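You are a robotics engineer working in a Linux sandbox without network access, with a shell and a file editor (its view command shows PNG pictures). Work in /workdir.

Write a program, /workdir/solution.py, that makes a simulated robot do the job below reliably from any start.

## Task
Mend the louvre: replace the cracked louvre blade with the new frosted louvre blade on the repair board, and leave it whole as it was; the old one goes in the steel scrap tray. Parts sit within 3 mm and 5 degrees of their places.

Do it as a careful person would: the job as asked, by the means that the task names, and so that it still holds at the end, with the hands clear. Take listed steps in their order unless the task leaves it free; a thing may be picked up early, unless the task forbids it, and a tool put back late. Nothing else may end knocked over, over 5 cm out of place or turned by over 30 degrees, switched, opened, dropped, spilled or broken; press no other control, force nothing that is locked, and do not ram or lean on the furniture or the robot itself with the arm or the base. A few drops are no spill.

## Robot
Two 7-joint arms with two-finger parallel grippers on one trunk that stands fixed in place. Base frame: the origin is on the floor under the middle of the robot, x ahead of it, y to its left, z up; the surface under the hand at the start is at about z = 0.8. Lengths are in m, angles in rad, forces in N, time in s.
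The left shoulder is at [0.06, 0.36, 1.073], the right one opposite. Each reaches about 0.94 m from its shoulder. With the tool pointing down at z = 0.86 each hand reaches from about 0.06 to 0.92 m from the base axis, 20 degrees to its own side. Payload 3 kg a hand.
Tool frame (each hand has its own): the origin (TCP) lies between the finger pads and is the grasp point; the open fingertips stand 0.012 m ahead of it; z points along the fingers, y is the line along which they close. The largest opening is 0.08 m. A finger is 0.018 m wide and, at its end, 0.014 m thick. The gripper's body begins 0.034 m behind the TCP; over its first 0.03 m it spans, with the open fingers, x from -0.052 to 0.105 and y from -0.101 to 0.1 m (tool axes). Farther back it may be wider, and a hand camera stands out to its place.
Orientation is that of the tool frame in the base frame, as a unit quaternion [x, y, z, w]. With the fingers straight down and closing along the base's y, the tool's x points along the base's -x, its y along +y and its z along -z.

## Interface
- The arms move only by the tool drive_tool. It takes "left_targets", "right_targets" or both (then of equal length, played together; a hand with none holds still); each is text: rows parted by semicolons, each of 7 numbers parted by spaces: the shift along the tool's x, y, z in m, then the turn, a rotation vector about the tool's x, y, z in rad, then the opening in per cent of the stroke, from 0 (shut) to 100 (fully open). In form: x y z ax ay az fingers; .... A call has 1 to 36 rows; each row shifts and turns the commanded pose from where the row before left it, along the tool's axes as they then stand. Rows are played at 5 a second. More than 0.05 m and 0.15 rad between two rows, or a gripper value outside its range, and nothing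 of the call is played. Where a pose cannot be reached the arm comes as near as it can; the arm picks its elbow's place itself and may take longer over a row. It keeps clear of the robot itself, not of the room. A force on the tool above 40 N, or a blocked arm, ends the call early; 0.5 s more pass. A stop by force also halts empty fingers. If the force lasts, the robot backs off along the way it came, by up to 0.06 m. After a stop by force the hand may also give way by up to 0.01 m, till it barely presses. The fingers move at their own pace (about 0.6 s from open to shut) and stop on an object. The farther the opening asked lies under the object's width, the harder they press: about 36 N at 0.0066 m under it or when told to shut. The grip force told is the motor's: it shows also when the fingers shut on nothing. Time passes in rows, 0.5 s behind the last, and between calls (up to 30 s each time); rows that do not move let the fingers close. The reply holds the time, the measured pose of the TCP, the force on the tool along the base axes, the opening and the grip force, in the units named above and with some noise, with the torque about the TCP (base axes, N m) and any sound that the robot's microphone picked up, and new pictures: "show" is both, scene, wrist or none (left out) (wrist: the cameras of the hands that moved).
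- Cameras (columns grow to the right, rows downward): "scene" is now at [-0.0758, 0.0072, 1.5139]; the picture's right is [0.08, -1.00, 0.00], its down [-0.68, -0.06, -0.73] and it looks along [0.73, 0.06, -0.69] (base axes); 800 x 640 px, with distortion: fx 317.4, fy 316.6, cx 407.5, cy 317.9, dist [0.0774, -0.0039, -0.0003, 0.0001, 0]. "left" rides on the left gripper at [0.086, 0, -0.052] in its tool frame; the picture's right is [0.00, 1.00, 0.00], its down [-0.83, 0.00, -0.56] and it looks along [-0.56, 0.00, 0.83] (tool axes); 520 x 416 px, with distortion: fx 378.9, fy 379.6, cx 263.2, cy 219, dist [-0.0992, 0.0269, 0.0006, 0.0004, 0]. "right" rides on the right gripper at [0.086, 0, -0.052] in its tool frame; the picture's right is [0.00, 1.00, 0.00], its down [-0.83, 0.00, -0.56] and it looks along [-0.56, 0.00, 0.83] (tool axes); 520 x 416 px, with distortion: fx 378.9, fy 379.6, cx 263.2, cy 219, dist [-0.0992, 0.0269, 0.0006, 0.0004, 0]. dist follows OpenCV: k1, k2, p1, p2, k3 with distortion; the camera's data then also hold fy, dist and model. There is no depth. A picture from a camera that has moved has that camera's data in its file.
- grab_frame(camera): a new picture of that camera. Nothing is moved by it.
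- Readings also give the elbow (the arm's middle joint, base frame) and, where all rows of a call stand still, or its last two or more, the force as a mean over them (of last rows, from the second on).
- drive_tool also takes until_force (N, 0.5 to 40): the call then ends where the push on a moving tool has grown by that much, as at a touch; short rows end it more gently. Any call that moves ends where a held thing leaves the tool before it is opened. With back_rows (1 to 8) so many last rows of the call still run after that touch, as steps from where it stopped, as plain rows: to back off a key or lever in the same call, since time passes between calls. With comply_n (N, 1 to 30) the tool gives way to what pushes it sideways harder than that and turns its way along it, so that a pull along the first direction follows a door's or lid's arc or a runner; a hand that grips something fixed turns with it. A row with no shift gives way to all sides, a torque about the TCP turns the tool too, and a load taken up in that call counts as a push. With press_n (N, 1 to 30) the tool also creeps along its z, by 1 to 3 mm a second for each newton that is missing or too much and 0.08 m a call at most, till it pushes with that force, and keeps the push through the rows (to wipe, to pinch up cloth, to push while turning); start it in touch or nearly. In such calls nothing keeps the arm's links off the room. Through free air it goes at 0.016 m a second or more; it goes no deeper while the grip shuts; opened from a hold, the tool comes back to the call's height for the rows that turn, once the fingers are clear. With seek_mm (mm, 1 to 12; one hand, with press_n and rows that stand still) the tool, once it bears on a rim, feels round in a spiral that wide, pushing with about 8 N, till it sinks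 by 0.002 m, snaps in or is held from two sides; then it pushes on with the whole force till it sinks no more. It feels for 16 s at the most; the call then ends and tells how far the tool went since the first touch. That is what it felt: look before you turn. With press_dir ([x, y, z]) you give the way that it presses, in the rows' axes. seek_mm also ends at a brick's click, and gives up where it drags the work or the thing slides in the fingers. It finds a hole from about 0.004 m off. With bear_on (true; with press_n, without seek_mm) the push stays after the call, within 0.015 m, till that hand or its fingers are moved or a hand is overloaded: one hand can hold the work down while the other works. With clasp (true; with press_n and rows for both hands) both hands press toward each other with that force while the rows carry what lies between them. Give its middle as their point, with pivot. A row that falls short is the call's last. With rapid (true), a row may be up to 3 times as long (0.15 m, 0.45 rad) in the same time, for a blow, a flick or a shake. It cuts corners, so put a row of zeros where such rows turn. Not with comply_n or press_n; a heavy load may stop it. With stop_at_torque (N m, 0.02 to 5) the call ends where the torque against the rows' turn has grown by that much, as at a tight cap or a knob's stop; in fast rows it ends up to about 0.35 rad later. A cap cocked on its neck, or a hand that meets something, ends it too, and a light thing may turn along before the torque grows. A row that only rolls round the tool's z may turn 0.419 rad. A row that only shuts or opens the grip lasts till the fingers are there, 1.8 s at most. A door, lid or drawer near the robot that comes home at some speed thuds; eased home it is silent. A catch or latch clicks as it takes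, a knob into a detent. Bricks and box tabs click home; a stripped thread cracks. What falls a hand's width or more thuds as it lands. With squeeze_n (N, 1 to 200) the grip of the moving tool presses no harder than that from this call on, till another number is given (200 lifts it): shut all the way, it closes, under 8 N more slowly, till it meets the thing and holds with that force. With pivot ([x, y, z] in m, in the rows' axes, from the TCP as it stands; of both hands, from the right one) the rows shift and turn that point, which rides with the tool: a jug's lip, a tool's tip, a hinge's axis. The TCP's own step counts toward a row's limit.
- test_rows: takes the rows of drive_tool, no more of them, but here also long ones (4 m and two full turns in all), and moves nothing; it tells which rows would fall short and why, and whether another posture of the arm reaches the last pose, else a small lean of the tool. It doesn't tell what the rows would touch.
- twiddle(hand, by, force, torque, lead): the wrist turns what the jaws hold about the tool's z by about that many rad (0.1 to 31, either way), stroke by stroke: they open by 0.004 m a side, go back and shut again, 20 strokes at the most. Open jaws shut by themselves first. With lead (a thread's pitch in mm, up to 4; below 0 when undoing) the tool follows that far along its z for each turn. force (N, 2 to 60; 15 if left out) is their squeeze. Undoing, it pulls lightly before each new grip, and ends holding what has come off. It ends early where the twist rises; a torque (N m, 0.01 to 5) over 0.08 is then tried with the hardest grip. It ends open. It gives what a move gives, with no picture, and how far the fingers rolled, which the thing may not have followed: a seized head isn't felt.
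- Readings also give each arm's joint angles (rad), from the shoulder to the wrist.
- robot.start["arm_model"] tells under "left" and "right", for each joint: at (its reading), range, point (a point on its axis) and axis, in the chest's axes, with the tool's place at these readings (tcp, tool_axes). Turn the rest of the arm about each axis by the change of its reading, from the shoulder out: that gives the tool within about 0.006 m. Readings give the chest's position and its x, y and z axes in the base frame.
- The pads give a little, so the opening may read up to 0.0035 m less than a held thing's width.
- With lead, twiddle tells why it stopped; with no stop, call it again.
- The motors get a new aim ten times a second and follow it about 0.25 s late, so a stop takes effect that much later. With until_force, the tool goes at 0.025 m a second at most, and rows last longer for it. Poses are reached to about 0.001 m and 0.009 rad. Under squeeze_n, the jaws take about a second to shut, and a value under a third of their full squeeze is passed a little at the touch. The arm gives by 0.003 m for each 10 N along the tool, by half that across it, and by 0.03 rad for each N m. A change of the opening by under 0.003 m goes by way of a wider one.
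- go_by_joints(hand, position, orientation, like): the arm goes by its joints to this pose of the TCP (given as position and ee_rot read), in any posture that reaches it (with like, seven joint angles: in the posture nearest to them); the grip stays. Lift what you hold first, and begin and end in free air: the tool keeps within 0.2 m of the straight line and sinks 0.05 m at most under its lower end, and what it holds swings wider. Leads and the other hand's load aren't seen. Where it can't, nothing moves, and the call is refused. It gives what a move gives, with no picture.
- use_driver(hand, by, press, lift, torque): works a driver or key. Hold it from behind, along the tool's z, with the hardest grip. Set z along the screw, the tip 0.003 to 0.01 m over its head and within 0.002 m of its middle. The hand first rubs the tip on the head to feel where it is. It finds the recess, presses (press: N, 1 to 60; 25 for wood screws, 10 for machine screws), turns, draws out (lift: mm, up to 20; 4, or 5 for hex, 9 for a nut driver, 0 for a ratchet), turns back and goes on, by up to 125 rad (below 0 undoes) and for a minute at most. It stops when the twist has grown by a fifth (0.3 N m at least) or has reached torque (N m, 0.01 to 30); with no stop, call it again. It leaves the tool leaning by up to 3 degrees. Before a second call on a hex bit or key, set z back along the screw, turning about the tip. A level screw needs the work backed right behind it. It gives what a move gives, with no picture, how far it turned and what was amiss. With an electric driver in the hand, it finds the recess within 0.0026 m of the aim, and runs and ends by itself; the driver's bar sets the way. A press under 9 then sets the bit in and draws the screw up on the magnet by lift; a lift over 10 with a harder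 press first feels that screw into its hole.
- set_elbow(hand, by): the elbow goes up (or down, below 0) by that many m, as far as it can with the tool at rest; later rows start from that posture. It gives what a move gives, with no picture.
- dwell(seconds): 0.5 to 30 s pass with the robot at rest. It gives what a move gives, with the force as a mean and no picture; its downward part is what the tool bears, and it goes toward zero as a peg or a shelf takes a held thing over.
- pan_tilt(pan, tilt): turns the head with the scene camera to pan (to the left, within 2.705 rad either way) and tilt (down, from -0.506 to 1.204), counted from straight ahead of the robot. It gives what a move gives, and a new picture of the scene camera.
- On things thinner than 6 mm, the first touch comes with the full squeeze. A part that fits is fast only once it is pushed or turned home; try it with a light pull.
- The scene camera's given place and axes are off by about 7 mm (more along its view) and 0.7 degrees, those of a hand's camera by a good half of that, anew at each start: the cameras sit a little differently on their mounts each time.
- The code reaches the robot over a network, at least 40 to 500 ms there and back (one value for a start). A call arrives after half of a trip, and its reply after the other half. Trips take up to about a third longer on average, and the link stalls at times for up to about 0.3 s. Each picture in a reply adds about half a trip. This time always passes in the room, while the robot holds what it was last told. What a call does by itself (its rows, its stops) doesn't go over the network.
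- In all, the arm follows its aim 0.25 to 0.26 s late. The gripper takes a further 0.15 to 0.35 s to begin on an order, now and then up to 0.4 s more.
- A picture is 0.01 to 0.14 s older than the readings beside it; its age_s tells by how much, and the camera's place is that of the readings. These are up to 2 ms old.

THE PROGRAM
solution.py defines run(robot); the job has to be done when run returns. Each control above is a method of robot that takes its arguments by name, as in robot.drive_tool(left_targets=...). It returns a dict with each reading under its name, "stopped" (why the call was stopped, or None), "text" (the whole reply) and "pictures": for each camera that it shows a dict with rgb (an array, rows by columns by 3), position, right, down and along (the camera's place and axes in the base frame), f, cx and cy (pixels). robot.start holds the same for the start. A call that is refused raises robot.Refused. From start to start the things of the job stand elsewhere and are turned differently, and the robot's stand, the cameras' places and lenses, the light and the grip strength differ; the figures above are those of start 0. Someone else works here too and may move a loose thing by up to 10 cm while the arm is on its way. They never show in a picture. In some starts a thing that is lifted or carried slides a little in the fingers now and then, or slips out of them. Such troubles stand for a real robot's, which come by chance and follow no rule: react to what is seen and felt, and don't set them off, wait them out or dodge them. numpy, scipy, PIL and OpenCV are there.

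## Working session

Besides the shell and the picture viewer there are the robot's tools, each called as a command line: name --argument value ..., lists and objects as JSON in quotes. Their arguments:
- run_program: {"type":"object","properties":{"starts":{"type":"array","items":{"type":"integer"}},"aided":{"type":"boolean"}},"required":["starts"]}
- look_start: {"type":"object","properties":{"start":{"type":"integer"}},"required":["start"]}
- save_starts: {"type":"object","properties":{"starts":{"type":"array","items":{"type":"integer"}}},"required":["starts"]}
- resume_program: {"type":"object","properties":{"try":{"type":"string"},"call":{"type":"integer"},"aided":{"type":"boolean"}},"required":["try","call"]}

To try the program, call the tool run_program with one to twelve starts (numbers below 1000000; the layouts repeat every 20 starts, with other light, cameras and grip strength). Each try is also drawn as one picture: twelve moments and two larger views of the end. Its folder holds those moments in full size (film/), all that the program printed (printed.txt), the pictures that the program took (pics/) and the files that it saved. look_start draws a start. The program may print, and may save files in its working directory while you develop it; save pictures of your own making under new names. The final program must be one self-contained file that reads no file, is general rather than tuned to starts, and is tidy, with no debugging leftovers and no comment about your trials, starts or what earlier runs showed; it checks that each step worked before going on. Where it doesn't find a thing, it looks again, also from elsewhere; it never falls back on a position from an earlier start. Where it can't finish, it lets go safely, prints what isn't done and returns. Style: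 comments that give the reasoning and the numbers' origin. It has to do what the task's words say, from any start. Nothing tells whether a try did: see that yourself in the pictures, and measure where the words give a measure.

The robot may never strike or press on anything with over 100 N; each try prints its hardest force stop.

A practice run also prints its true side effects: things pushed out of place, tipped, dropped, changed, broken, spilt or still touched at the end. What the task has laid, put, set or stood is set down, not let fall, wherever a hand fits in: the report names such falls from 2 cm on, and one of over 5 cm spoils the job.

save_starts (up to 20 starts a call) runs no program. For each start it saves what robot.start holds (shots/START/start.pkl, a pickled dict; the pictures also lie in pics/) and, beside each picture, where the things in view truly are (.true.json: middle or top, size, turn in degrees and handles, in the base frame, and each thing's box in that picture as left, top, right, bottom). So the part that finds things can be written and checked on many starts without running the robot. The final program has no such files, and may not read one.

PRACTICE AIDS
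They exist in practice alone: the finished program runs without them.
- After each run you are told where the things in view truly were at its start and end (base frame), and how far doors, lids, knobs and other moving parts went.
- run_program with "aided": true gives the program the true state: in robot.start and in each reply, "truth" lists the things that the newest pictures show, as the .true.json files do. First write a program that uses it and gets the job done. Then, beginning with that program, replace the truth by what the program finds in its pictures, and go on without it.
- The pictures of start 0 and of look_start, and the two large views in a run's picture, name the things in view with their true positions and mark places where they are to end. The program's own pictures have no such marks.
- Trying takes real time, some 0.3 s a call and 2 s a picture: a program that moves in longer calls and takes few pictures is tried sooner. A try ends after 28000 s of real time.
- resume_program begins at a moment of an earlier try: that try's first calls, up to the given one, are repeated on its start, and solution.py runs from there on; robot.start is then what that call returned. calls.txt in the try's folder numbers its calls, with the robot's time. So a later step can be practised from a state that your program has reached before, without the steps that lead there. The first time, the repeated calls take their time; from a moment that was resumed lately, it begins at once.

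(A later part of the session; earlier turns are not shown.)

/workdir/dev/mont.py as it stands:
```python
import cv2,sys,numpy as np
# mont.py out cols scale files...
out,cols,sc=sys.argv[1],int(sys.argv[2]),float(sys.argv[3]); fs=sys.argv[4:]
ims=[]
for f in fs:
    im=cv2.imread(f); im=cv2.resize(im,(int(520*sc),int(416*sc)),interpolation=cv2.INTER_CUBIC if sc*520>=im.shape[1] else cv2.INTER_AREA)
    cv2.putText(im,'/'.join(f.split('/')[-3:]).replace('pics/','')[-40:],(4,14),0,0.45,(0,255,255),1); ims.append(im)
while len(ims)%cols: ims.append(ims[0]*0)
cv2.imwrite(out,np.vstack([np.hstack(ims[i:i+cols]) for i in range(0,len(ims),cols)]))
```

```bash
cd /workdir; cat > dev/base.py <<'EOF'
import numpy as np, cv2, time, json, pickle
from scipy.spatial.transform import Rotation as Rot
np.set_printoptions(suppress=True,linewidth=200)
def unit(v):
    v=np.asarray(v,float); return v/np.linalg.norm(v)
def Rz(a): return Rot.from_rotvec([0,0,a]).as_matrix()
def Ry(a): return Rot.from_rotvec([0,a,0]).as_matrix()
def Rx(a): return Rot.from_rotvec([a,0,0]).as_matrix()
def axes(z,y):
    z=np.array(z,float);y=np.array(y,float); return np.array([np.cross(y,z),y,z]).T
DOWN=np.diag([-1.,1,-1])
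CAM_P=np.array([0.086,0,-0.052]); CAM_R=np.array([[0,1,0],[-0.8273,0,-0.5618],[-0.5618,0,0.8273]]).T
class Arm:
    def __init__(s,robot,name):
        s.r=robot; s.n=name; s.take(robot.start); s.open=min(100,robot.start[name+'_finger_gap']/0.0008); s.cp,s.cR=s.p,s.R
    def take(s,rep):
        s.rep=rep; s.p=np.array(rep[s.n+'_position']); s.R=Rot.from_quat(rep[s.n+'_ee_rot']).as_matrix()
        s.F=np.array(rep[s.n+'_contact_force']); s.T=np.array(rep[s.n+'_ft_torque']); s.gap=rep[s.n+'_finger_gap']; s.q=rep[s.n+'_joint angles']; s.gf=rep[s.n+'_gripper_force']
    def rows(s,way,step=0.04,turn=0.13):
        p,R=s.cp,s.cR; out=[]
        for (p1,R1) in way:
            rv=Rot.from_matrix(R.T@R1).as_rotvec()
            n=int(max(1,np.ceil(np.linalg.norm(p1-p)/step),np.ceil(np.linalg.norm(rv)/turn)))
            d=(p1-p)/n
            for i in range(n):
                out.append(list(R.T@d)+list(rv/n)+[s.open]); R=R@Rot.from_rotvec(rv/n).as_matrix()
            p=p1
        return out
    def play(s,rows,**k):
        for i in range(0,len(rows),36):
            txt='; '.join(' '.join('%.6f'%x for x in r) for r in rows[i:i+36])
            rep=s.r.drive_tool(**{s.n+'_targets':txt},**k); s.take(rep)
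            for r in rows[i:i+36]: s.cp=s.cp+s.cR@r[:3]; s.cR=s.cR@Rot.from_rotvec(r[3:6]).as_matrix()
            if rep['stopped']: s.cp,s.cR=s.p,s.R; break
        return rep
    def say(s,tag,p,R):
        print(s.n,tag,'err',np.round((s.p-p)*1e3,1),np.round(Rot.from_matrix(s.R@R.T).as_rotvec()*1e3,1),'F',s.F,'T',s.T,'gap',s.gap,s.gf,'q',s.q,s.rep['stopped'],'t',s.rep['clock'], [l for l in s.rep['text'].split('\n') if 'sound' in l or 'hear' in l])
    def move(s,p,R=None,step=0.04,turn=0.13,still=0,tag='move',**k):
        R=s.cR if R is None else R; p=np.array(p,float)
        rep=s.play(s.rows([(p,R)],step,turn)+[[0]*6+[s.open]]*still,**k)
        s.say(tag,p,R)
        return rep
    def exact(s,p,R,n=2,**k):
        s.move(p,R,still=2,**k)
        for i in range(n):
            s.play(s.rows([(s.cp+p-s.p,R@s.R.T@s.cR)])+[[0]*6+[s.open]]*2); s.say('fix',p,R)
    def grip(s,o,**k):
        s.open=o; rep=s.play([[0]*6+[o]]*4,**k); s.say('grip',s.cp,s.cR); return rep
    def snap(s): return s.r.grab_frame(camera=s.n)
def cam_pose(c,t,down):
    a=unit(np.array(t)-c); d=unit(np.array(down)-a*(a@np.array(down))); r=np.cross(d,a)
    R=np.array([r,d,a]).T@CAM_R.T
    return np.array(c)-R@CAM_P,R
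def thing(rep,name):
    return [t for t in rep['truth'] if t['name']==name]
EOF
cat > dev/e3.py <<'EOF'
def run(robot):
    C=np.array([.57549,.14043,0]); F=Rz(np.radians(-7.46))
    W=lambda *p: C+F@np.array(p)
    L=Arm(robot,'left'); R=Arm(robot,'right')
    R.move([0.4,-0.3,1.2])
    L.open=50
    L.exact(W(-.0417,-.062,1.10),F@DOWN); L.snap()
    L.move(W(-.0417,-.062,1.056)+L.cp-L.p,step=0.01); L.snap()
    print(L.grip(0)['text']); L.snap()
    for i in range(3): L.move(L.cp+[0,0,.008],step=0.004,still=2)
    L.snap()
    L.move(L.cp+F@[-.04,0,0.02],step=0.01)
    L.move([0.45,0.45,1.15],step=0.02,still=3); L.snap()
    a=np.radians(35); o=F@[-np.cos(a),0,np.sin(a)]; n=F@[np.sin(a),0,np.cos(a)]; B=W(0,0,.93)
    def G(d): a=np.radians(35-d); return F@axes([np.cos(a),0,-np.sin(a)],[-np.sin(a),0,-np.cos(a)])
    R.open=25
    R.exact(B+0.08*o,G(9)); R.snap()
    off=R.cp-R.p
    R.move(B+0.055*o+off,step=0.01,still=3); R.snap()
    rep=R.move(B+0.032*o+off,step=0.002,until_force=3); print(rep['text']); print('reached o',(R.p-B)@o,(R.p-B)@n); R.snap()
    robot.grab_frame(camera='scene')
    R.move(R.cp+0.002*o,still=3); print('reached o',(R.p-B)@o,(R.p-B)@n)
    R.grip(0,squeeze_n=10); R.snap(); R.grip(0)
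    p0=R.cp.copy(); Q=R.cR@G(9).T
    for i in range(1,4): R.move(p0+0.006*i*o,Q@G(9-3*i),step=0.002,still=3)
    R.grip(0,squeeze_n=200); R.snap()
    for i in range(1,5): R.move(p0+(0.018+0.018*i)*o,step=0.004,still=3)
    R.snap(); print(robot.grab_frame(camera='scene')['truth'][:7])
EOF
cat dev/base.py dev/e3.py > solution.py
```

```text
(no output)
```

run_program --starts '[0]' --aided true

```text
start 0: the program ran to its end; ended at 66 s after 40 calls; force stops 0; side effects: vent cracked is still touched; vent keeper is still touched; picture: runs/005_start0/film.png
truly, at the start (base frame, m): louvre frame middle [0.575, 0.14, 0.933], turned -97.0 degrees; frosted louvre blade middle [0.575, 0.14, 0.874], turned -97.0 degrees; frosted louvre blade middle [0.541, 0.33, 0.857], turned -1.0 degrees; frosted louvre blade middle [0.575, 0.14, 0.986], turned -97.0 degrees; red keeper bar middle [0.546, 0.081, 0.956], turned -97.0 degrees; cracked louvre blade middle [0.575, 0.14, 0.93], turned -97.0 degrees; steel scrap tray top [0.533, -0.09, 0.813], turned -91.0 degrees; top square of the stack middle [0.775, 0.365, 0.973], turned -89.0 degrees; stacked glass square middle [0.777, 0.365, 0.968], turned -90.0 degrees; stacked glass square middle [0.774, 0.367, 0.963], turned -90.0 degrees; stacked glass square middle [0.774, 0.366, 0.958], turned -90.0 degrees; stacked glass square middle [0.774, 0.364, 0.953], turned -89.0 degrees; stacked glass square middle [0.774, 0.365, 0.948], turned -89.0 degrees; stacked glass square middle [0.774, 0.365, 0.943], turned -89.0 degrees; stacked glass square middle [0.772, 0.365, 0.938], turned -89.0 degrees; stacked glass square middle [0.773, 0.365, 0.933], turned -89.0 degrees
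truly, at the end (base frame, m): louvre frame middle [0.575, 0.14, 0.933], turned -97.0 degrees; frosted louvre blade middle [0.575, 0.14, 0.874], turned -97.0 degrees; frosted louvre blade middle [0.541, 0.33, 0.857], turned -1.0 degrees; frosted louvre blade middle [0.575, 0.14, 0.986], turned -97.0 degrees; red keeper bar middle [0.47, 0.448, 1.048], turned -98.0 degrees; cracked louvre blade middle [0.502, 0.149, 0.982], turned -98.0 degrees; steel scrap tray top [0.533, -0.09, 0.813], turned -91.0 degrees; repair board middle [0.537, 0.115, 0.819], turned -91.0 degrees; steel scrap tray middle [0.533, -0.09, 0.826], turned -91.0 degrees; leaflet middle [0.818, 0.073, 0.933], turned -90.0 degrees; top square of the stack middle [0.775, 0.365, 0.973], turned -89.0 degrees; stacked glass square middle [0.774, 0.364, 0.953], turned -89.0 degrees; stacked glass square middle [0.774, 0.367, 0.963], turned -90.0 degrees; stacked glass square middle [0.774, 0.366, 0.958], turned -90.0 degrees; stacked glass square middle [0.777, 0.365, 0.968], turned -90.0 degrees; stacked glass square middle [0.772, 0.365, 0.938], turned -89.0 degrees
.   3.1 -1.2] F [-0.1  0.  -0.6] T [ 0.03  0.1  -0.02] gap 0.0067 6.6 q [0.483, 0.59, 0.574, 1.85, -1.742, 1.15, 0.646] None t 47.0 []
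right move err [ 0.8  0.5 -0.9] [ 3.9  4.  -0.6] F [-0.8  0.1 -3.4] T [ 0.08  0.17 -0.03] gap 0.0058 11.2 q [0.463, 0.574, 0.593, 1.855, -1.691, 1.117, 0.614] None t 49.2 []
right move err [ 0.2  1.3 -1.6] [ 0.9  0.7 -1.7] F [-0.9 -0.3 -2. ] T [ 0.03  0.12 -0.01] gap 0.0053 8.3 q [0.447, 0.564, 0.611, 1.854, -1.635, 1.096, 0.574] None t 51.3 []
right move err [ 0.8  0.9 -0.6] [-1.3 -0.8 -4.1] F [ 0.4 -0.5 -1.5] T [ 0.05  0.03 -0.02] gap 0.0049 7.5 q [0.426, 0.548, 0.63, 1.855, -1.578, 1.07, 0.532] None t 53.3 []
right grip err [ 1.   0.9 -1. ] [-1.3 -0.8 -4.1] F [-0.6  0.1 -1.2] T [ 0.08  0.01 -0.01] gap 0.0046 36.0 q [0.426, 0.55, 0.63, 1.855, -1.578, 1.07, 0.534] None t 54.9 []
right move err [ 0.1 -0.  -0.7] [ 2.3 -3.6 -5.2] F [ 0.5 -0.3 -1.3] T [ 0.05  0.01 -0.07] gap 0.0046 35.8 q [0.431, 0.511, 0.646, 1.885, -1.55, 1.082, 0.536] None t 57.6 []
right move err [-0.1  1.3  0.3] [-0.6  1.  -2.2] F [ 0.7  0.7 -1.6] T [0.03 0.08 0.01] gap 0.0046 36.0 q [0.436, 0.478, 0.661, 1.904, -1.517, 1.096, 0.527] None t 60.0 []
right move err [ 0.9  0.4 -0. ] [-0.6  1.  -2.2] F [ 0.1 -0.3 -1. ] T [0.01 0.06 0.  ] gap 0.0046 36.0 q [0.442, 0.445, 0.677, 1.927, -1.489, 1.107, 0.525] None t 62.4 []
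right move err [ 0.1  1.1 -0.2] [-0.6  1.  -2.2] F [ 0.2 -2.2 -2.5] T [0.03 0.06 0.03] gap 0.0046 36.1 q [0.45, 0.414, 0.695, 1.943, -1.457, 1.121, 0.522] None t 64.8 []
[{'name': 'louvre frame', 'centre': [0.575, 0.14, 0.933], 'size': [0.224, 0.12, 0.249], 'yaw': -97.0, 'tilt': 0, 'foot_top_z': [0.809, 1.058]}, {'name': 'frosted louvre blade', 'centre': [0.575, 0.14, 0.874], 'size': [0.18, 0.08, 0.005], 'yaw': -97.0, 'tilt': 35, 'foot_top_z': [0.849, 0.899]}, {'name': 'frosted louvre blade', 'centre': [0.541, 0.33, 0.857], 'size': [0.18, 0.08, 0.005], 'yaw': -1.0, 'tilt': 90, 'foot_top_z': [0.817, 0.897]}, {'name': 'frosted louvre blade', 'centre': [0.575, 0.14, 0.986], 'size': [0.18, 0.08, 0.005], 'yaw': -97.0, 'tilt': 35, 'foot_top_z': [0.961, 1.011]}, {'name': 'red keeper bar', 'centre': [0.47, 0.448, 1.048], 'size': [0.016, 0.05, 0.241], 'yaw': -98.0, 'tilt': 0, 'foot_top_z': [0.928, 1.169]}, {'name': 'cracked louvre blade', 'centre': [0.502, 0.149, 0.982], 'size': [0.18, 0.08, 0.005], 'yaw': -98.0, 'tilt': 35, 'foot_top_z': [0.957, 1.008]}, {'name': 'steel scrap tray', 'top': [0.533, -0.09, 0.813], 'size': [0.109, 0.219], 'yaw': -91.0}]
```

```bash
cd /workdir; R=$(ls -d runs/* | tail -1); cut -c1-260 $R/printed.txt; python3 dev/mont.py v/a.png 4 1.0 $(ls $R/pics/*.png | tail -n +4)
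```

```text
right move err [ 2.7 -0.1 -0.2] [0. 0. 0.] F [ 1.5 -0.2  0.6] T [-0.02  0.03  0.  ] gap 0.0801 0.1 q [0.202, -0.668, -0.021, 2.363, -0.014, 1.449, 0.188] None t 2.9 []
left move err [-0.6 -0.4 -0.4] [2.1 1.9 2.1] F [ 0.2 -0.1  0.1] T [-0.01  0.01  0.  ] gap 0.0401 0.0 q [0.229, -0.042, 0.304, 2.04, 0.014, 1.143, 0.396] None t 5.7 []
left fix err [0.4 0.  0.6] [2.1 1.9 2.1] F [ 0.  -0.1  0.3] T [0.   0.01 0.01] gap 0.0401 0.0 q [0.227, -0.04, 0.302, 2.037, 0.012, 1.145, 0.396] None t 7.0 []
left fix err [ 0.3 -0.1  0.1] [-4.3 -3.7 -3.9] F [-0.1 -0.8  0.4] T [-0.02 -0.03  0.  ] gap 0.0401 0.1 q [0.227, -0.044, 0.302, 2.044, 0.016, 1.133, 0.387] None t 8.4 []
left move err [-0.5 -0.4  0.4] [0.  0.  0.4] F [ 0.2  0.2 -0.4] T [ 0.01  0.02 -0.01] gap 0.0401 0.0 q [0.229, -0.007, 0.304, 2.119, 0.003, 1.025, 0.396] None t 10.6 []
left grip err [-0.4 -0.3  0.7] [0.  0.  0.4] F [0.5 0.4 0.8] T [ 0.    0.02 -0.03] gap 0.0158 35.7 q [0.229, -0.009, 0.304, 2.119, 0.003, 1.025, 0.396] None t 13.2 []
clock: 13.2
left_position: [0.5256, 0.0845, 1.0564]
left_ee_rot: [0.067, 0.998, -0.002, 0.002]
left_contact_force: [0.5, 0.4, 0.8]
left_mean force: [0.16, 0.0, 0.13]
left_ft_torque: [0.0, 0.02, -0.03]
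left_finger_gap: 0.0158
left_gripper_force: 35.7
left_joint angles: [0.229, -0.009, 0.304, 2.119, 0.003, 1.025, 0.396]
left_elbow: [0.1297, 0.3204, 1.3926]
right_position: [0.4025, -0.3003, 1.1998]
right_ee_rot: [0.0, 1.0, 0.0, 0.0]
right_contact_force: [-0.2, -0.2, 0.5]
right_mean force: [-0.14, -0.12, -0.17]
right_ft_torque: [-0.04, -0.01, 0.02]
right_finger_gap: 0.0801
right_gripper_force: 0.1
right_joint angles: [0.202, -0.67, -0.021, 2.363, -0.014, 1.449, 0.187]
right_elbow: [-0.0713, -0.3919, 1.3717]
left joints allow a turn about the tool's z of: [4.014, -1.571]
chest position: [0.0, -0.0, 1.0732]
chest axes: [[1.0, 0.0, 0.0], [0.0, 1.0, 0.0], [0.0, 0.0, 1.0]]
head pan, tilt: [0.08, 0.756]
left move err [ 0.  -0.1  0.3] [0.  0.  0.4] F [-0.7  0.4 -0.3] T [-0.05  0.   -0.03] gap 0.0158 35.6 q [0.229, -0.016, 0.304, 2.107, 0.007, 1.044, 0.393] None t 15.3 []
left move err [-0.2 -0.1  0.8] [0.  0.  0.4] F [ 0.5  0.3 -0.9] T [-0.01  0.03  0.02] gap 0.0156 36.3 q [0.229, -0.024, 0.302, 2.094, 0.01, 1.065, 0.391] None t 17.1 []
left move err [-0.2  0.2  0.1] [0.  0.  0.4] F [-0.2  0.  -0.2] T [ 0.02  0.01 -0.01] gap 0.0156 35.7 q [0.229, -0.031, 0.302, 2.082, 0.012, 1.082, 0.391] None t 18.9 []
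left move err [0.5 0.2 0.9] [0.  0.  0.4] F [-0.8  0.9 -1.1] T [-0.01  0.02  0.  ] gap 0.0152 35.8 q [0.243, -0.161, 0.307, 2.169, 0.056, 1.121, 0.387] None t 21.0 []
left move err [-0.4  1.1 -1.1] [0.  0.  0.4] F [ 0.   0.5 -1. ] T [0.03 0.01 0.02] gap 0.0156 35.9 q [-0.023, -0.511, -0.176, 2.37, -0.086, 1.272, -0.286] None t 26.2 []
right move err [-1.5  0.6  0.3] [ 1.8 -2.9 -3.8] F [-0.2 -0.2 -0.6] T [-0.02  0.    0.  ] gap 0.0196 0.1 q [0.494, 0.513, 0.621, 1.915, -1.686, 1.192, 0.654] None t 31.3 []
right fix err [ 0.6 -0.4  0.3] [ 2.9 -2.2  5.2] F [ 0.6 -0.2  0. ] T [ 0.   -0.02  0.01] gap 0.0196 0.0 q [0.489, 0.511, 0.62, 1.918, -1.695, 1.18, 0.653] None t 32.7 []
right fix err [ 0.9 -0.  -0.7] [-5.2  3.5 -0. ] F [ 0.2  0.2 -0.5] T [ 0.02 -0.01 -0.03] gap 0.0196 0.0 q [0.49, 0.517, 0.62, 1.911, -1.684, 1.187, 0.644] None t 34.1 []
right move err [-1.  -0.3  0.2] [-0.6 -1.6  1.4] F [ 0.1  0.2 -1.2] T [0.01 0.01 0.01] gap 0.0196 0.0 q [0.485, 0.557, 0.595, 1.881, -1.719, 1.168, 0.648] None t 36.5 []
right move err [-2.9 -0.1  2.5] [-0.6 -1.6  1.4] F [0.1 0.3 0.1] T [ 0.01  0.01 -0.01] gap 0.0196 0.0 q [0.483, 0.592, 0.572, 1.85, -1.749, 1.15, 0.651] stopped in row 12 (right hand): the force on the tool changed by as much as was asked; the commanded pose n
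clock: 40.0
left_position: [0.4497, 0.451, 1.1494]
left_ee_rot: [0.067, 0.998, -0.002, 0.002]
left_contact_force: [0.7, 0.1, -0.4]
left_ft_torque: [-0.03, 0.0, -0.03]
left_finger_gap: 0.0156
left_gripper_force: 35.5
left_joint angles: [-0.023, -0.511, -0.176, 2.37, -0.086, 1.274, -0.286]
left_elbow: [-0.028, 0.3709, 1.3887]
right_position: [0.5466, 0.1436, 0.9509]
right_ee_rot: [-0.561, 0.637, -0.399, 0.347]
right_contact_force: [0.1, 0.3, 0.1]
right_ft_torque: [0.01, 0.01, -0.01]
right_finger_gap: 0.0196
right_gripper_force: 0.0
right_joint angles: [0.483, 0.592, 0.572, 1.85, -1.749, 1.15, 0.651]
right_elbow: [0.2452, -0.2108, 1.2966]
right joints allow a turn about the tool's z of: [1.396, -4.189]
chest position: [0.0, -0.0, 1.0732]
chest axes: [[1.0, 0.0, 0.0], [0.0, 1.0, 0.0], [0.0, 0.0, 1.0]]
head pan, tilt: [0.08, 0.756]
stopped in row 12 (right hand): the force on the tool changed by as much as was asked; the commanded pose now lies on the row's line, as far along as the tool got
reached o 0.035789882412352675 0.000453843448346005
right move err [ 0.9  0.9 -0.2] [0. 0. 0.] F [ 0.3  0.1 -0.4] T [-0.03  0.01  0.02] gap 0.0196 0.0 q [0.483, 0.592, 0.574, 1.85, -1.745, 1.152, 0.648] None t 42.4 []
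reached o 0.0369916433437926 0.0007110585149111716
right grip err [ 0.5  1.  -0.4] [ 0.6  5.1 -3.1] F [-0.6  0.   0.3] T [-0.02  0.08 -0.03] gap 0.0067 6.1 q [0.483, 0.59, 0.574, 1.85, -1.742, 1.15, 0.646] None t 45.0 []
right grip err [ 0.5  1.  -0.4] [ 1.   3.1 -1.2] F [-0.1  0.  -0.6] T [ 0.03  0.1  -0.02] gap 0.0067 6.6 q [0.483, 0.59, 0.574, 1.85, -1.742, 1.15, 0.646] None t 47.0 []
right move err [ 0.8  0.5 -0.9] [ 3.9  4.  -0.6] F [-0.8  0.1 -3.4] T [ 0.08  0.17 -0.03] gap 0.0058 11.2 q [0.463, 0.574, 0.593, 1.855, -1.691, 1.117, 0.614] None t 49.2 []
right move err [ 0.2  1.3 -1.6] [ 0.9  0.7 -1.7] F [-0.9 -0.3 -2. ] T [ 0.03  0.12 -0.01] gap 0.0053 8.3 q [0.447, 0.564, 0.611, 1.854, -1.635, 1.096, 0.574] None t 51.3 []
right move err [ 0.8  0.9 -0.6] [-1.3 -0.8 -4.1] F [ 0.4 -0.5 -1.5] T [ 0.05  0.03 -0.02] gap 0.0049 7.5 q [0.426, 0.548, 0.63, 1.855, -1.578, 1.07, 0.532] None t 53.3 []
right grip err [ 1.   0.9 -1. ] [-1.3 -0.8 -4.1] F [-0.6  0.1 -1.2] T [ 0.08  0.01 -0.01] gap 0.0046 36.0 q [0.426, 0.55, 0.63, 1.855, -1.578, 1.07, 0.534] None t 54.9 []
right move err [ 0.1 -0.  -0.7] [ 2.3 -3.6 -5.2] F [ 0.5 -0.3 -1.3] T [ 0.05  0.01 -0.07] gap 0.0046 35.8 q [0.431, 0.511, 0.646, 1.885, -1.55, 1.082, 0.536] None t 57.6 []
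right move err [-0.1  1.3  0.3] [-0.6  1.  -2.2] F [ 0.7  0.7 -1.6] T [0.03 0.08 0.01] gap 0.0046 36.0 q [0.436, 0.478, 0.661, 1.904, -1.517, 1.096, 0.527] None t 60.0 []
right move err [ 0.9  0.4 -0. ] [-0.6  1.  -2.2] F [ 0.1 -0.3 -1. ] T [0.01 0.06 0.  ] gap 0.0046 36.0 q [0.442, 0.445, 0.677, 1.927, -1.489, 1.107, 0.525] None t 62.4 []
right move err [ 0.1  1.1 -0.2] [-0.6  1.  -2.2] F [ 0.2 -2.2 -2.5] T [0.03 0.06 0.03] gap 0.0046 36.1 q [0.45, 0.414, 0.695, 1.943, -1.457, 1.121, 0.522] None t 64.8 []
[{'name': 'louvre frame', 'centre': [0.575, 0.14, 0.933], 'size': [0.224, 0.12, 0.249], 'yaw': -97.0, 'tilt': 0, 'foot_top_z': [0.809, 1.058]}, {'name': 'frosted louvre blade', 'centre': [0.575, 0.14, 0.874], 'size': [0.18, 0.08, 0.005], 'yaw': -97.0, 'tilt': 
```

View /workdir/v/a.png

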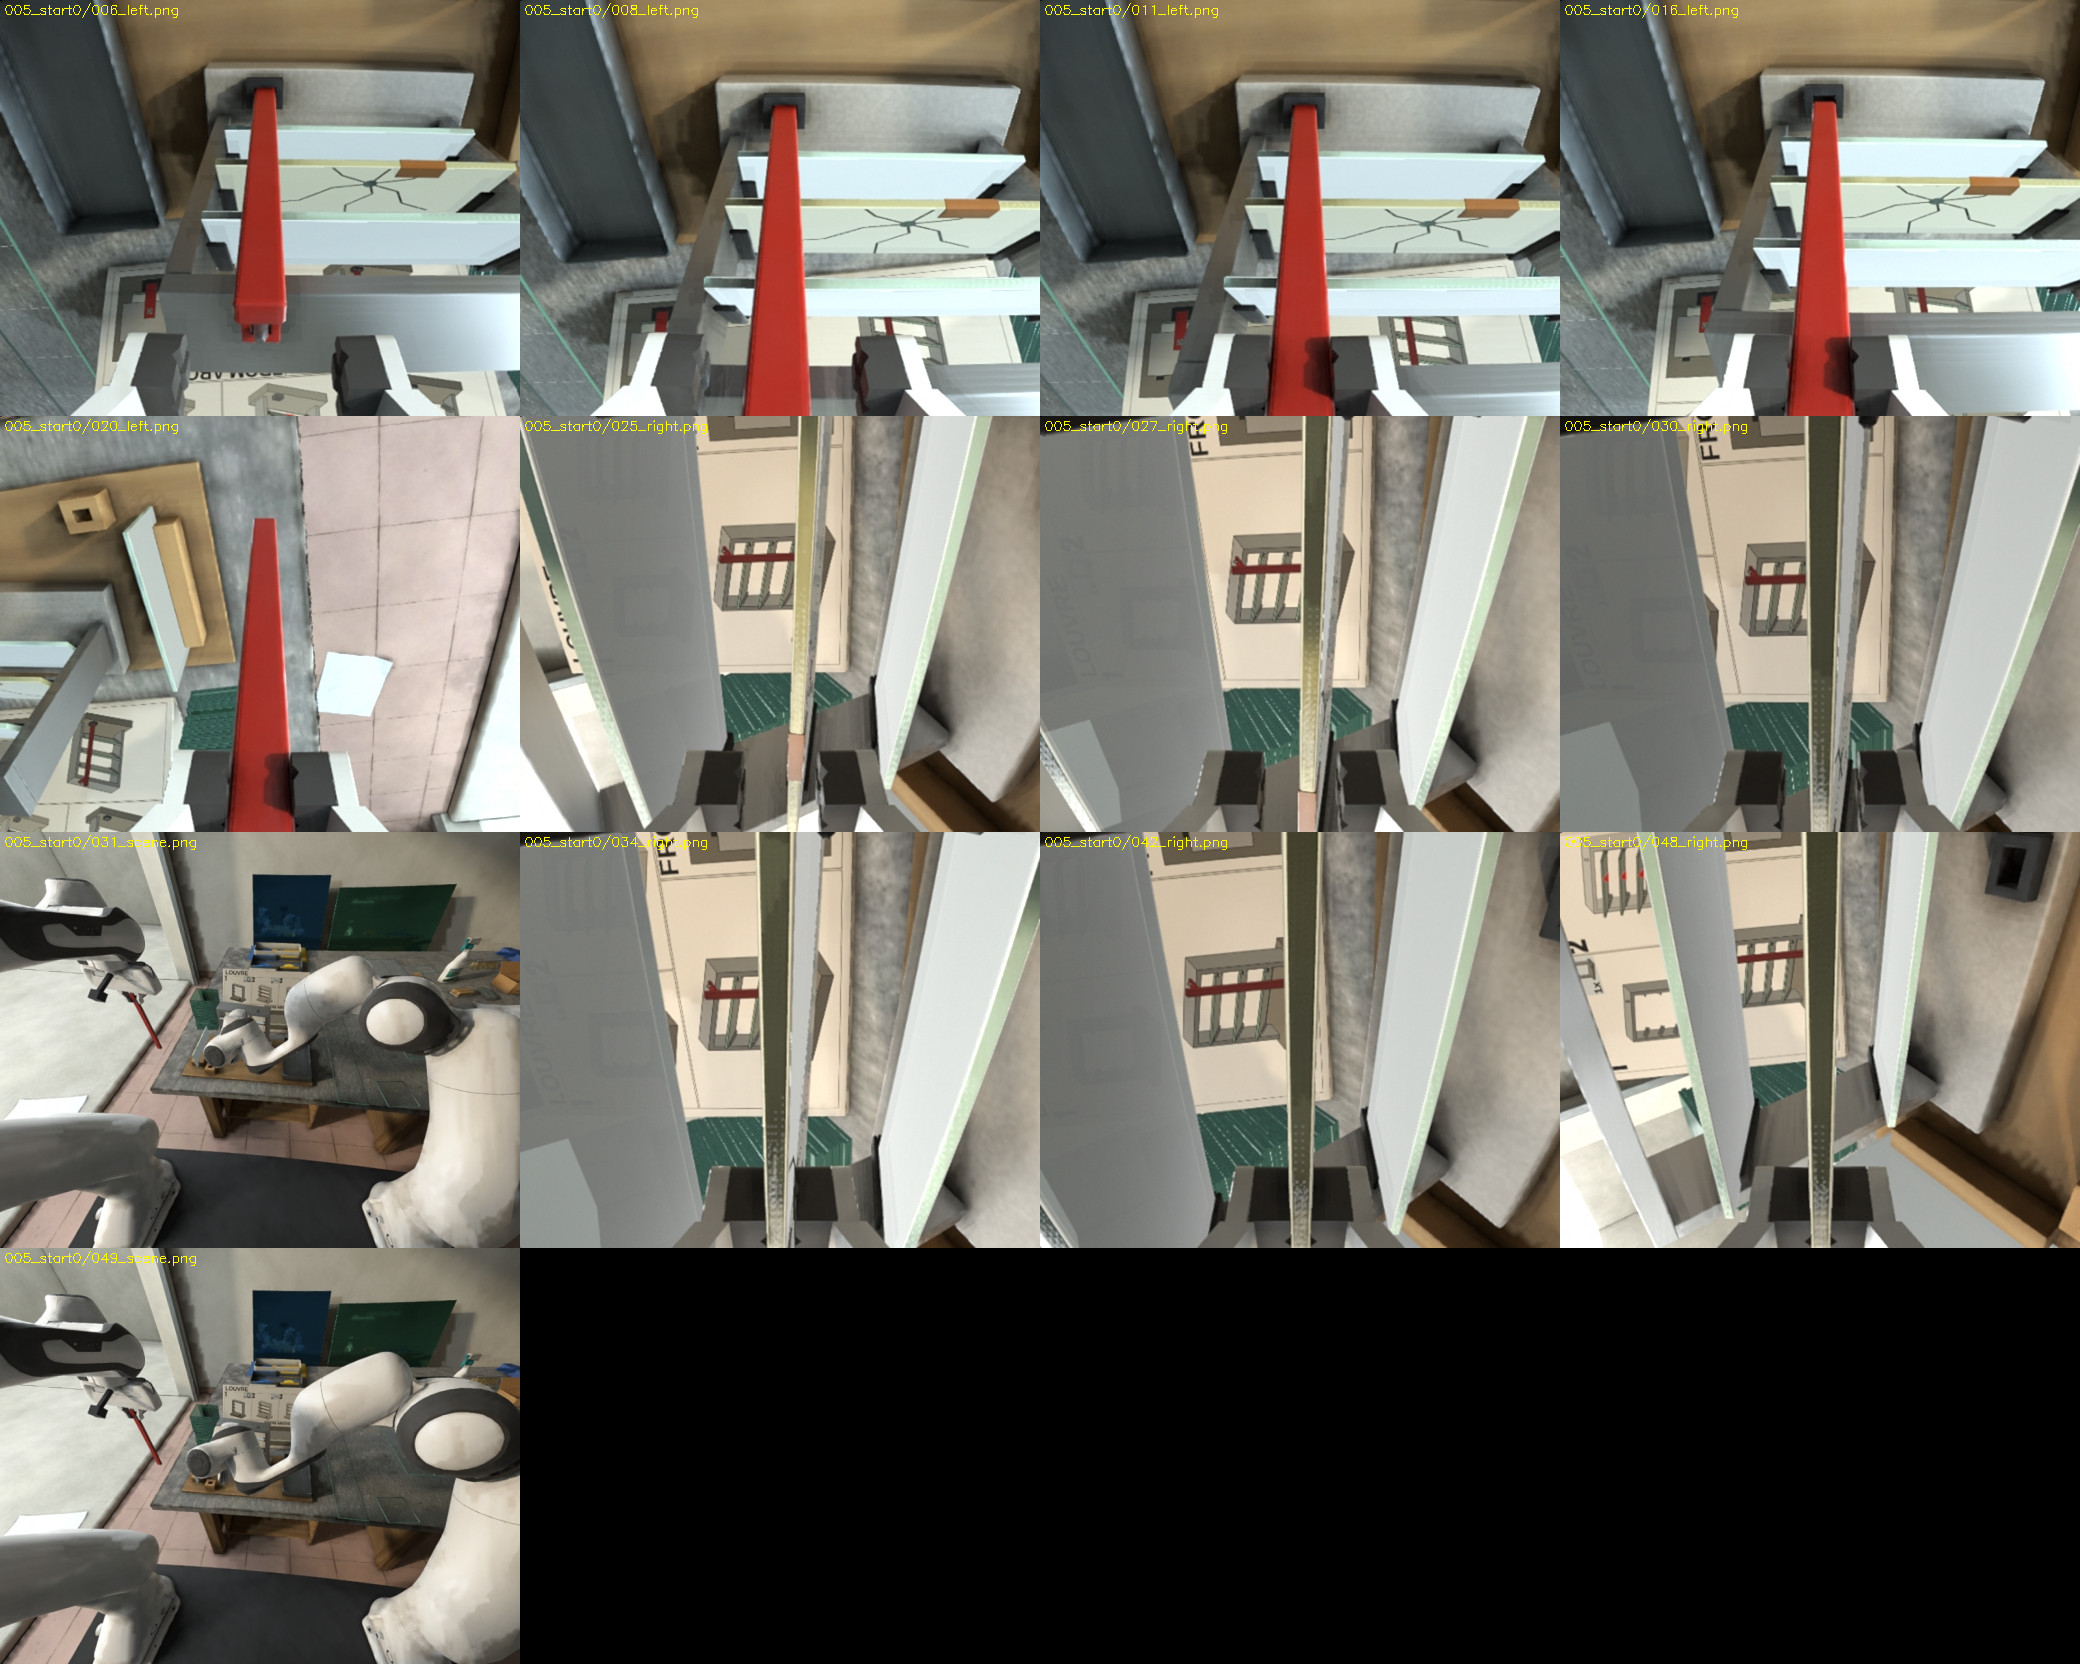

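```bash
cd /workdir; cat > dev/e4.py <<'EOF'
def run(robot):
    C=np.array([.57549,.14043,0]); F=Rz(np.radians(-7.46))
    W=lambda *p: C+F@np.array(p)
    L=Arm(robot,'left'); R=Arm(robot,'right'); R.open=0; L.open=0
    R.move(R.cp+F@[-0.04,0,0.02],step=0.01)
    T=np.array([.533,-.09,.813]); TF=Rz(np.radians(-1))
    def G(th): a=np.radians(th); return TF@axes([0,np.cos(a),-np.sin(a)],[0,np.sin(a),np.cos(a)])
    R.move([0.40,-0.12,1.05],G(75),step=0.03,turn=0.12)
    edge=T+TF@[0,0.049,0.0015]
    p=edge-0.077*G(55)[:,2]
    R.move(p+[0,0,0.07],G(55),step=0.02,still=2); R.snap()
    R.move(p+[0,0,0.006],G(55),step=0.015,still=3)
    R.move(p+[0,0,-0.006],G(55),step=0.002,until_force=3); print('touch',R.p-p)
    g=0.03; way=[]
    R.open=g/0.0008
    rows=[]
    for k,(b,th) in enumerate([(50,55),(44,56),(38,58),(32,60),(26,62),(20,65)]):
        e=edge+TF@[0,-0.08*np.cos(np.radians(b)),0.08*np.sin(np.radians(b))]
        Q=G(th); gg=min(g,0.005+0.008*(k+1)); R.open=gg/0.0008
        R.move(e-0.0*Q[:,2]+gg/2*Q[:,1]-0.002*Q[:,1],Q,step=0.005,still=2)
        if k%2: print([t for t in robot.grab_frame(camera='right')['truth'] if 'crack' in t['name']])
    R.move(R.cp-0.02*R.cR[:,2],step=0.004,still=2)
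    R.move(R.cp+[0,0,0.12]); print([t for t in R.snap()['truth'] if 'crack' in t['name']])
    R.open=100
    R.move([0.33,-0.05,1.15],DOWN)
    def look(A,c,t,down=(1,0,1)):
        p,Q=cam_pose(W(*c),W(*t),F@np.array(down)); print(F.T@(p-C))
        A.move(p,Q,still=3); A.snap()
    a=np.radians(35); o=np.array([-np.cos(a),0,np.sin(a)]); n=np.array([np.sin(a),0,np.cos(a)]); B=np.array([0,0,.93])
    look(R,B+0.22*o,B)
    look(R,B+0.17*o+[0,-0.05,0],B+[0,-0.07,0])
    look(R,B+0.17*o+[0,0.05,0],B+[0,0.07,0])
    look(R,(-0.17,-0.03,0.97),(0,0.07,0.93))
    look(R,(-0.22,0.0,1.05),(0,0.0,0.93))
    look(R,(-0.15,-0.06,1.05),(-0.04,-0.06,0.85))
    look(R,(-0.15,-0.06,1.15),(-0.0,-0.06,1.05))
EOF
cat dev/base.py dev/e4.py > solution.py
```

```text
(no output)
```

resume_program --try "005_start0" --call 40 --aided true

```text
start 0: the program ran to its end; ended at 115 s after 33 calls; force stops 0; side effects: vent keeper is still touched; picture: runs/006_start0/film.png
truly, at the start (base frame, m): louvre frame middle [0.575, 0.14, 0.933], turned -97.0 degrees; frosted louvre blade middle [0.575, 0.14, 0.874], turned -97.0 degrees; frosted louvre blade middle [0.541, 0.33, 0.857], turned -1.0 degrees; frosted louvre blade middle [0.575, 0.14, 0.986], turned -97.0 degrees; red keeper bar middle [0.546, 0.081, 0.956], turned -97.0 degrees; cracked louvre blade middle [0.575, 0.14, 0.93], turned -97.0 degrees; steel scrap tray top [0.533, -0.09, 0.813], turned -91.0 degrees; top square of the stack middle [0.775, 0.365, 0.973], turned -89.0 degrees; stacked glass square middle [0.777, 0.365, 0.968], turned -90.0 degrees; stacked glass square middle [0.774, 0.367, 0.963], turned -90.0 degrees; stacked glass square middle [0.774, 0.366, 0.958], turned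 -90.0 degrees; stacked glass square middle [0.774, 0.364, 0.953], turned -89.0 degrees; stacked glass square middle [0.774, 0.365, 0.948], turned -89.0 degrees; stacked glass square middle [0.774, 0.365, 0.943], turned -89.0 degrees; stacked glass square middle [0.772, 0.365, 0.938], turned -89.0 degrees; stacked glass square middle [0.773, 0.365, 0.933], turned -89.0 degrees
truly, at the end (base frame, m): louvre frame middle [0.579, 0.142, 0.933], turned -98.0 degrees; frosted louvre blade middle [0.579, 0.141, 0.874], turned -98.0 degrees; frosted louvre blade middle [0.541, 0.33, 0.857], turned -1.0 degrees; frosted louvre blade middle [0.579, 0.14, 0.986], turned -98.0 degrees; red keeper bar middle [0.471, 0.448, 1.049], turned -98.0 degrees; cracked louvre blade middle [0.531, -0.074, 0.815], turned 179.0 degrees; steel scrap tray top [0.533, -0.088, 0.813], turned -91.0 degrees; repair board middle [0.537, 0.115, 0.819], turned -91.0 degrees; steel scrap tray middle [0.533, -0.088, 0.826], turned -91.0 degrees; top square of the stack middle [0.775, 0.365, 0.973], turned -89.0 degrees; stacked glass square middle [0.774, 0.367, 0.963], turned -90.0 degrees; stacked glass square middle [0.777, 0.365, 0.968], turned -90.0 degrees; stacked glass square middle [0.774, 0.366, 0.958], turned -90.0 degrees; leaflet middle [0.818, 0.073, 0.933], turned -90.0 degrees; stacked glass square middle [0.774, 0.364, 0.953], turned -89.0 degrees; stacked glass square middle [0.774, 0.365, 0.948], turned -89.0 degrees
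.134, 2.316, 0.969, 0.475, -0.393] None t 87.2 []
right move err [-0.3  0.5  0.3] [-3.1  4.4 -2.1] F [-0.4  0.1  0.2] T [-0.01  0.    0.  ] gap 0.0304 0.1 q [0.36, 0.328, 0.112, 2.316, 0.897, 0.45, -0.326] None t 88.8 []
[{'name': 'cracked louvre blade', 'centre': [0.531, -0.074, 0.815], 'size': [0.18, 0.08, 0.005], 'yaw': 179.0, 'tilt': 180, 'foot_top_z': [0.813, 0.818]}]
right move err [-0.2  0.   0. ] [-3.1  4.4 -2.1] F [0.1 0.2 0.2] T [ 0.03  0.02 -0.01] gap 0.0304 0.1 q [0.354, 0.276, 0.094, 2.339, 0.86, 0.485, -0.3] None t 91.4 []
right move err [ 2.  -0.7 -1. ] [-5.   4.8 -4. ] F [ 1.  -0.1 -0.6] T [0.02 0.01 0.03] gap 0.0304 0.1 q [0.36, 0.021, 0.045, 2.334, 0.628, 0.707, -0.042] None t 92.8 []
[{'name': 'cracked louvre blade', 'centre': [0.531, -0.074, 0.815], 'size': [0.18, 0.08, 0.005], 'yaw': 179.0, 'tilt': 180, 'foot_top_z': [0.813, 0.818]}]
right move err [ 0.2  1.1 -1.8] [-4. -2.  0.] F [-0.4 -0.1 -1.1] T [-0.04 -0.02  0.01] gap 0.08 0.0 q [0.447, -0.494, 0.347, 2.335, 0.166, 1.279, 0.707] None t 95.3 []
[-0.08134422  0.          1.03815004]
right move err [ 0.2 -0.4 -2.4] [-3.9  3.  -2.8] F [ 0.1 -0.3  0.8] T [ 0.03  0.04 -0.03] gap 0.08 0.1 q [0.483, 0.361, 0.503, 1.773, -0.609, 0.962, 1.412] None t 98.3 []
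[-0.0408215  -0.05981379  1.00976487]
right move err [-3.1  2.2 -0.6] [-3.9  3.2  6.4] F [-4.9  1.5  1.3] T [ 0.04 -0.08  0.21] gap 0.08 0.1 q [0.438, 0.339, 0.45, 1.85, -0.623, 0.974, 1.403] None t 100.5 []
[-0.0408215   0.05981379  1.00976487]
right move err [-0.9 -0.2 -2. ] [-3.   3.4 -6.2] F [-4.5 -0.8 -0.2] T [-0.01 -0.01 -0.18] gap 0.08 0.0 q [0.536, 0.578, 0.463, 1.55, -0.658, 0.88, 1.346] None t 102.8 []
[-0.07770285  0.00468513  0.98945837]
right move err [ 0.5  1.  -1.2] [-1.5  1.5  0.1] F [ 0.6 -0.9  0.1] T [0.01 0.02 0.02] gap 0.08 0.1 q [1.447, 0.435, -0.696, 2.173, -0.513, -0.244, 1.321] None t 106.7 []
[-0.11973765  0.          1.04307818]
right move err [ 0.3  1.6 -0.5] [-8.1  2.   2.6] F [-1.5 -0.1  0. ] T [ 0.03  0.03 -0.03] gap 0.08 0.1 q [1.602, 0.309, -0.654, 1.895, -0.333, 0.815, 1.323] None t 109.5 []
[-0.06924083 -0.06        0.99018022]
right move err [-2.   2.   1.8] [ -2.9 -15.3   4. ] F [-7.4  1.8  3.2] T [-0.22 -0.52 -0.01] gap 0.08 0.1 q [1.218, 0.384, -0.483, 1.798, 0.269, 1.07, 0.749] None t 112.2 []
[-0.05074428 -0.06        1.13422815]
right move err [0.9 1.9 2.4] [-6.6  3.7 -1.6] F [-0.1 -0.3 -0.7] T [ 0.01  0.03 -0.06] gap 0.08 0.0 q [1.386, 0.157, -0.569, 1.805, -0.276, 1.002, 1.087] None t 114.8 []
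```

```bash
cd /workdir; R=$(ls -d runs/* | tail -1); cut -c1-230 $R/printed.txt; ls $R/pics/*.png; python3 dev/mont.py v/a.png 4 1.0 $(ls $R/pics/*right.png | tail -n 12)
```

```text
right move err [-0.1 -0.6  0.4] [0. 0. 0.] F [ 0.8 -0.2 -2.2] T [0.01 0.01 0.  ] gap 0.0048 35.5 q [0.473, 0.342, 0.733, 1.986, -1.386, 1.155, 0.525] None t 66.5 []
right move err [1.5 0.7 0.4] [-5.2 -0.9  9.3] F [-0.1  0.9 -2.1] T [-0.02  0.   -0.03] gap 0.0048 36.2 q [0.274, -0.45, 0.265, 2.608, 0.438, 0.887, 0.264] None t 70.5 []
right move err [-0.3  0.1 -0.5] [-7.8  1.8  5.4] F [-0.3 -0.1 -2.2] T [-0.04 -0.01 -0.01] gap 0.0048 35.6 q [0.297, 0.124, 0.145, 2.327, 0.967, 0.646, -0.33] None t 73.5 []
right move err [0.3 0.3 0.6] [-1.5  1.7  5.4] F [-0.6 -0.4 -2.8] T [-0.06  0.01 -0.01] gap 0.0048 36.3 q [0.288, 0.269, 0.171, 2.306, 1.101, 0.562, -0.497] None t 76.2 []
right move err [ 0.6 -0.8  5.9] [ 0.4 -0.2  4.8] F [-1.2 -0.6 -0.4] T [ 0.1  -0.15  0.  ] gap 0.0048 35.7 q [0.284, 0.284, 0.173, 2.302, 1.115, 0.553, -0.518] stopped in row 6 (right hand): the force on the tool changed by as much
touch [ 0.00061562 -0.00083388 -0.00007471]
right move err [-0.5 -0.1  0.1] [ 0.4  0.3 -3.4] F [-0.3 -0.2 -0.4] T [-0.02  0.02  0.01] gap 0.0127 0.1 q [0.281, 0.276, 0.175, 2.311, 1.124, 0.552, -0.518] None t 79.5 []
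right move err [-0.4 -0.5 -0.1] [-0.5  6.4 -3.6] F [ 0.8 -0.4  0.3] T [ 0.02  0.01 -0.01] gap 0.021 0.6 q [0.286, 0.283, 0.166, 2.311, 1.094, 0.546, -0.496] None t 80.9 []
[{'name': 'cracked louvre blade', 'centre': [0.532, -0.067, 0.841], 'size': [0.18, 0.08, 0.005], 'yaw': 179.0, 'tilt': 139, 'foot_top_z': [0.813, 0.869]}]
right move err [ 0.4 -0.2 -0.2] [-3.5  4.2 -4.2] F [-0.6  0.1 -0.9] T [-0.08 -0.03 -0.02] gap 0.0289 0.1 q [0.302, 0.29, 0.157, 2.311, 1.052, 0.52, -0.457] None t 83.2 []
right move err [-0.7 -0.6 -0.3] [ 0.3  0.8 -1. ] F [-0.6 -0.9 -1.8] T [-0.03  0.01  0.04] gap 0.0304 0.5 q [0.312, 0.3, 0.15, 2.318, 1.023, 0.496, -0.442] None t 85.2 []
[{'name': 'cracked louvre blade', 'centre': [0.531, -0.071, 0.833], 'size': [0.18, 0.08, 0.005], 'yaw': 179.0, 'tilt': 153, 'foot_top_z': [0.813, 0.853]}]
right move err [-0.2 -0.2 -0.4] [-6.   3.4 -4.4] F [-0.1 -1.1  0.1] T [-0.03 -0.02  0.  ] gap 0.0304 0.2 q [0.332, 0.314, 0.134, 2.316, 0.969, 0.475, -0.393] None t 87.2 []
right move err [-0.3  0.5  0.3] [-3.1  4.4 -2.1] F [-0.4  0.1  0.2] T [-0.01  0.    0.  ] gap 0.0304 0.1 q [0.36, 0.328, 0.112, 2.316, 0.897, 0.45, -0.326] None t 88.8 []
[{'name': 'cracked louvre blade', 'centre': [0.531, -0.074, 0.815], 'size': [0.18, 0.08, 0.005], 'yaw': 179.0, 'tilt': 180, 'foot_top_z': [0.813, 0.818]}]
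right move err [-0.2  0.   0. ] [-3.1  4.4 -2.1] F [0.1 0.2 0.2] T [ 0.03  0.02 -0.01] gap 0.0304 0.1 q [0.354, 0.276, 0.094, 2.339, 0.86, 0.485, -0.3] None t 91.4 []
right move err [ 2.  -0.7 -1. ] [-5.   4.8 -4. ] F [ 1.  -0.1 -0.6] T [0.02 0.01 0.03] gap 0.0304 0.1 q [0.36, 0.021, 0.045, 2.334, 0.628, 0.707, -0.042] None t 92.8 []
[{'name': 'cracked louvre blade', 'centre': [0.531, -0.074, 0.815], 'size': [0.18, 0.08, 0.005], 'yaw': 179.0, 'tilt': 180, 'foot_top_z': [0.813, 0.818]}]
right move err [ 0.2  1.1 -1.8] [-4. -2.  0.] F [-0.4 -0.1 -1.1] T [-0.04 -0.02  0.01] gap 0.08 0.0 q [0.447, -0.494, 0.347, 2.335, 0.166, 1.279, 0.707] None t 95.3 []
[-0.08134422  0.          1.03815004]
right move err [ 0.2 -0.4 -2.4] [-3.9  3.  -2.8] F [ 0.1 -0.3  0.8] T [ 0.03  0.04 -0.03] gap 0.08 0.1 q [0.483, 0.361, 0.503, 1.773, -0.609, 0.962, 1.412] None t 98.3 []
[-0.0408215  -0.05981379  1.00976487]
right move err [-3.1  2.2 -0.6] [-3.9  3.2  6.4] F [-4.9  1.5  1.3] T [ 0.04 -0.08  0.21] gap 0.08 0.1 q [0.438, 0.339, 0.45, 1.85, -0.623, 0.974, 1.403] None t 100.5 []
[-0.0408215   0.05981379  1.00976487]
right move err [-0.9 -0.2 -2. ] [-3.   3.4 -6.2] F [-4.5 -0.8 -0.2] T [-0.01 -0.01 -0.18] gap 0.08 0.0 q [0.536, 0.578, 0.463, 1.55, -0.658, 0.88, 1.346] None t 102.8 []
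[-0.07770285  0.00468513  0.98945837]
right move err [ 0.5  1.  -1.2] [-1.5  1.5  0.1] F [ 0.6 -0.9  0.1] T [0.01 0.02 0.02] gap 0.08 0.1 q [1.447, 0.435, -0.696, 2.173, -0.513, -0.244, 1.321] None t 106.7 []
[-0.11973765  0.          1.04307818]
right move err [ 0.3  1.6 -0.5] [-8.1  2.   2.6] F [-1.5 -0.1  0. ] T [ 0.03  0.03 -0.03] gap 0.08 0.1 q [1.602, 0.309, -0.654, 1.895, -0.333, 0.815, 1.323] None t 109.5 []
[-0.06924083 -0.06        0.99018022]
right move err [-2.   2.   1.8] [ -2.9 -15.3   4. ] F [-7.4  1.8  3.2] T [-0.22 -0.52 -0.01] gap 0.08 0.1 q [1.218, 0.384, -0.483, 1.798, 0.269, 1.07, 0.749] None t 112.2 []
[-0.05074428 -0.06        1.13422815]
right move err [0.9 1.9 2.4] [-6.6  3.7 -1.6] F [-0.1 -0.3 -0.7] T [ 0.01  0.03 -0.06] gap 0.08 0.0 q [1.386, 0.157, -0.569, 1.805, -0.276, 1.002, 1.087] None t 114.8 []
runs/006_start0/pics/051_scene.png
runs/006_start0/pics/056_right.png
runs/006_start0/pics/062_right.png
runs/006_start0/pics/066_right.png
runs/006_start0/pics/070_right.png
runs/006_start0/pics/073_right.png
runs/006_start0/pics/077_right.png
runs/006_start0/pics/079_right.png
runs/006_start0/pics/082_right.png
runs/006_start0/pics/085_right.png
runs/006_start0/pics/087_right.png
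runs/006_start0/pics/089_right.png
runs/006_start0/pics/092_right.png
```

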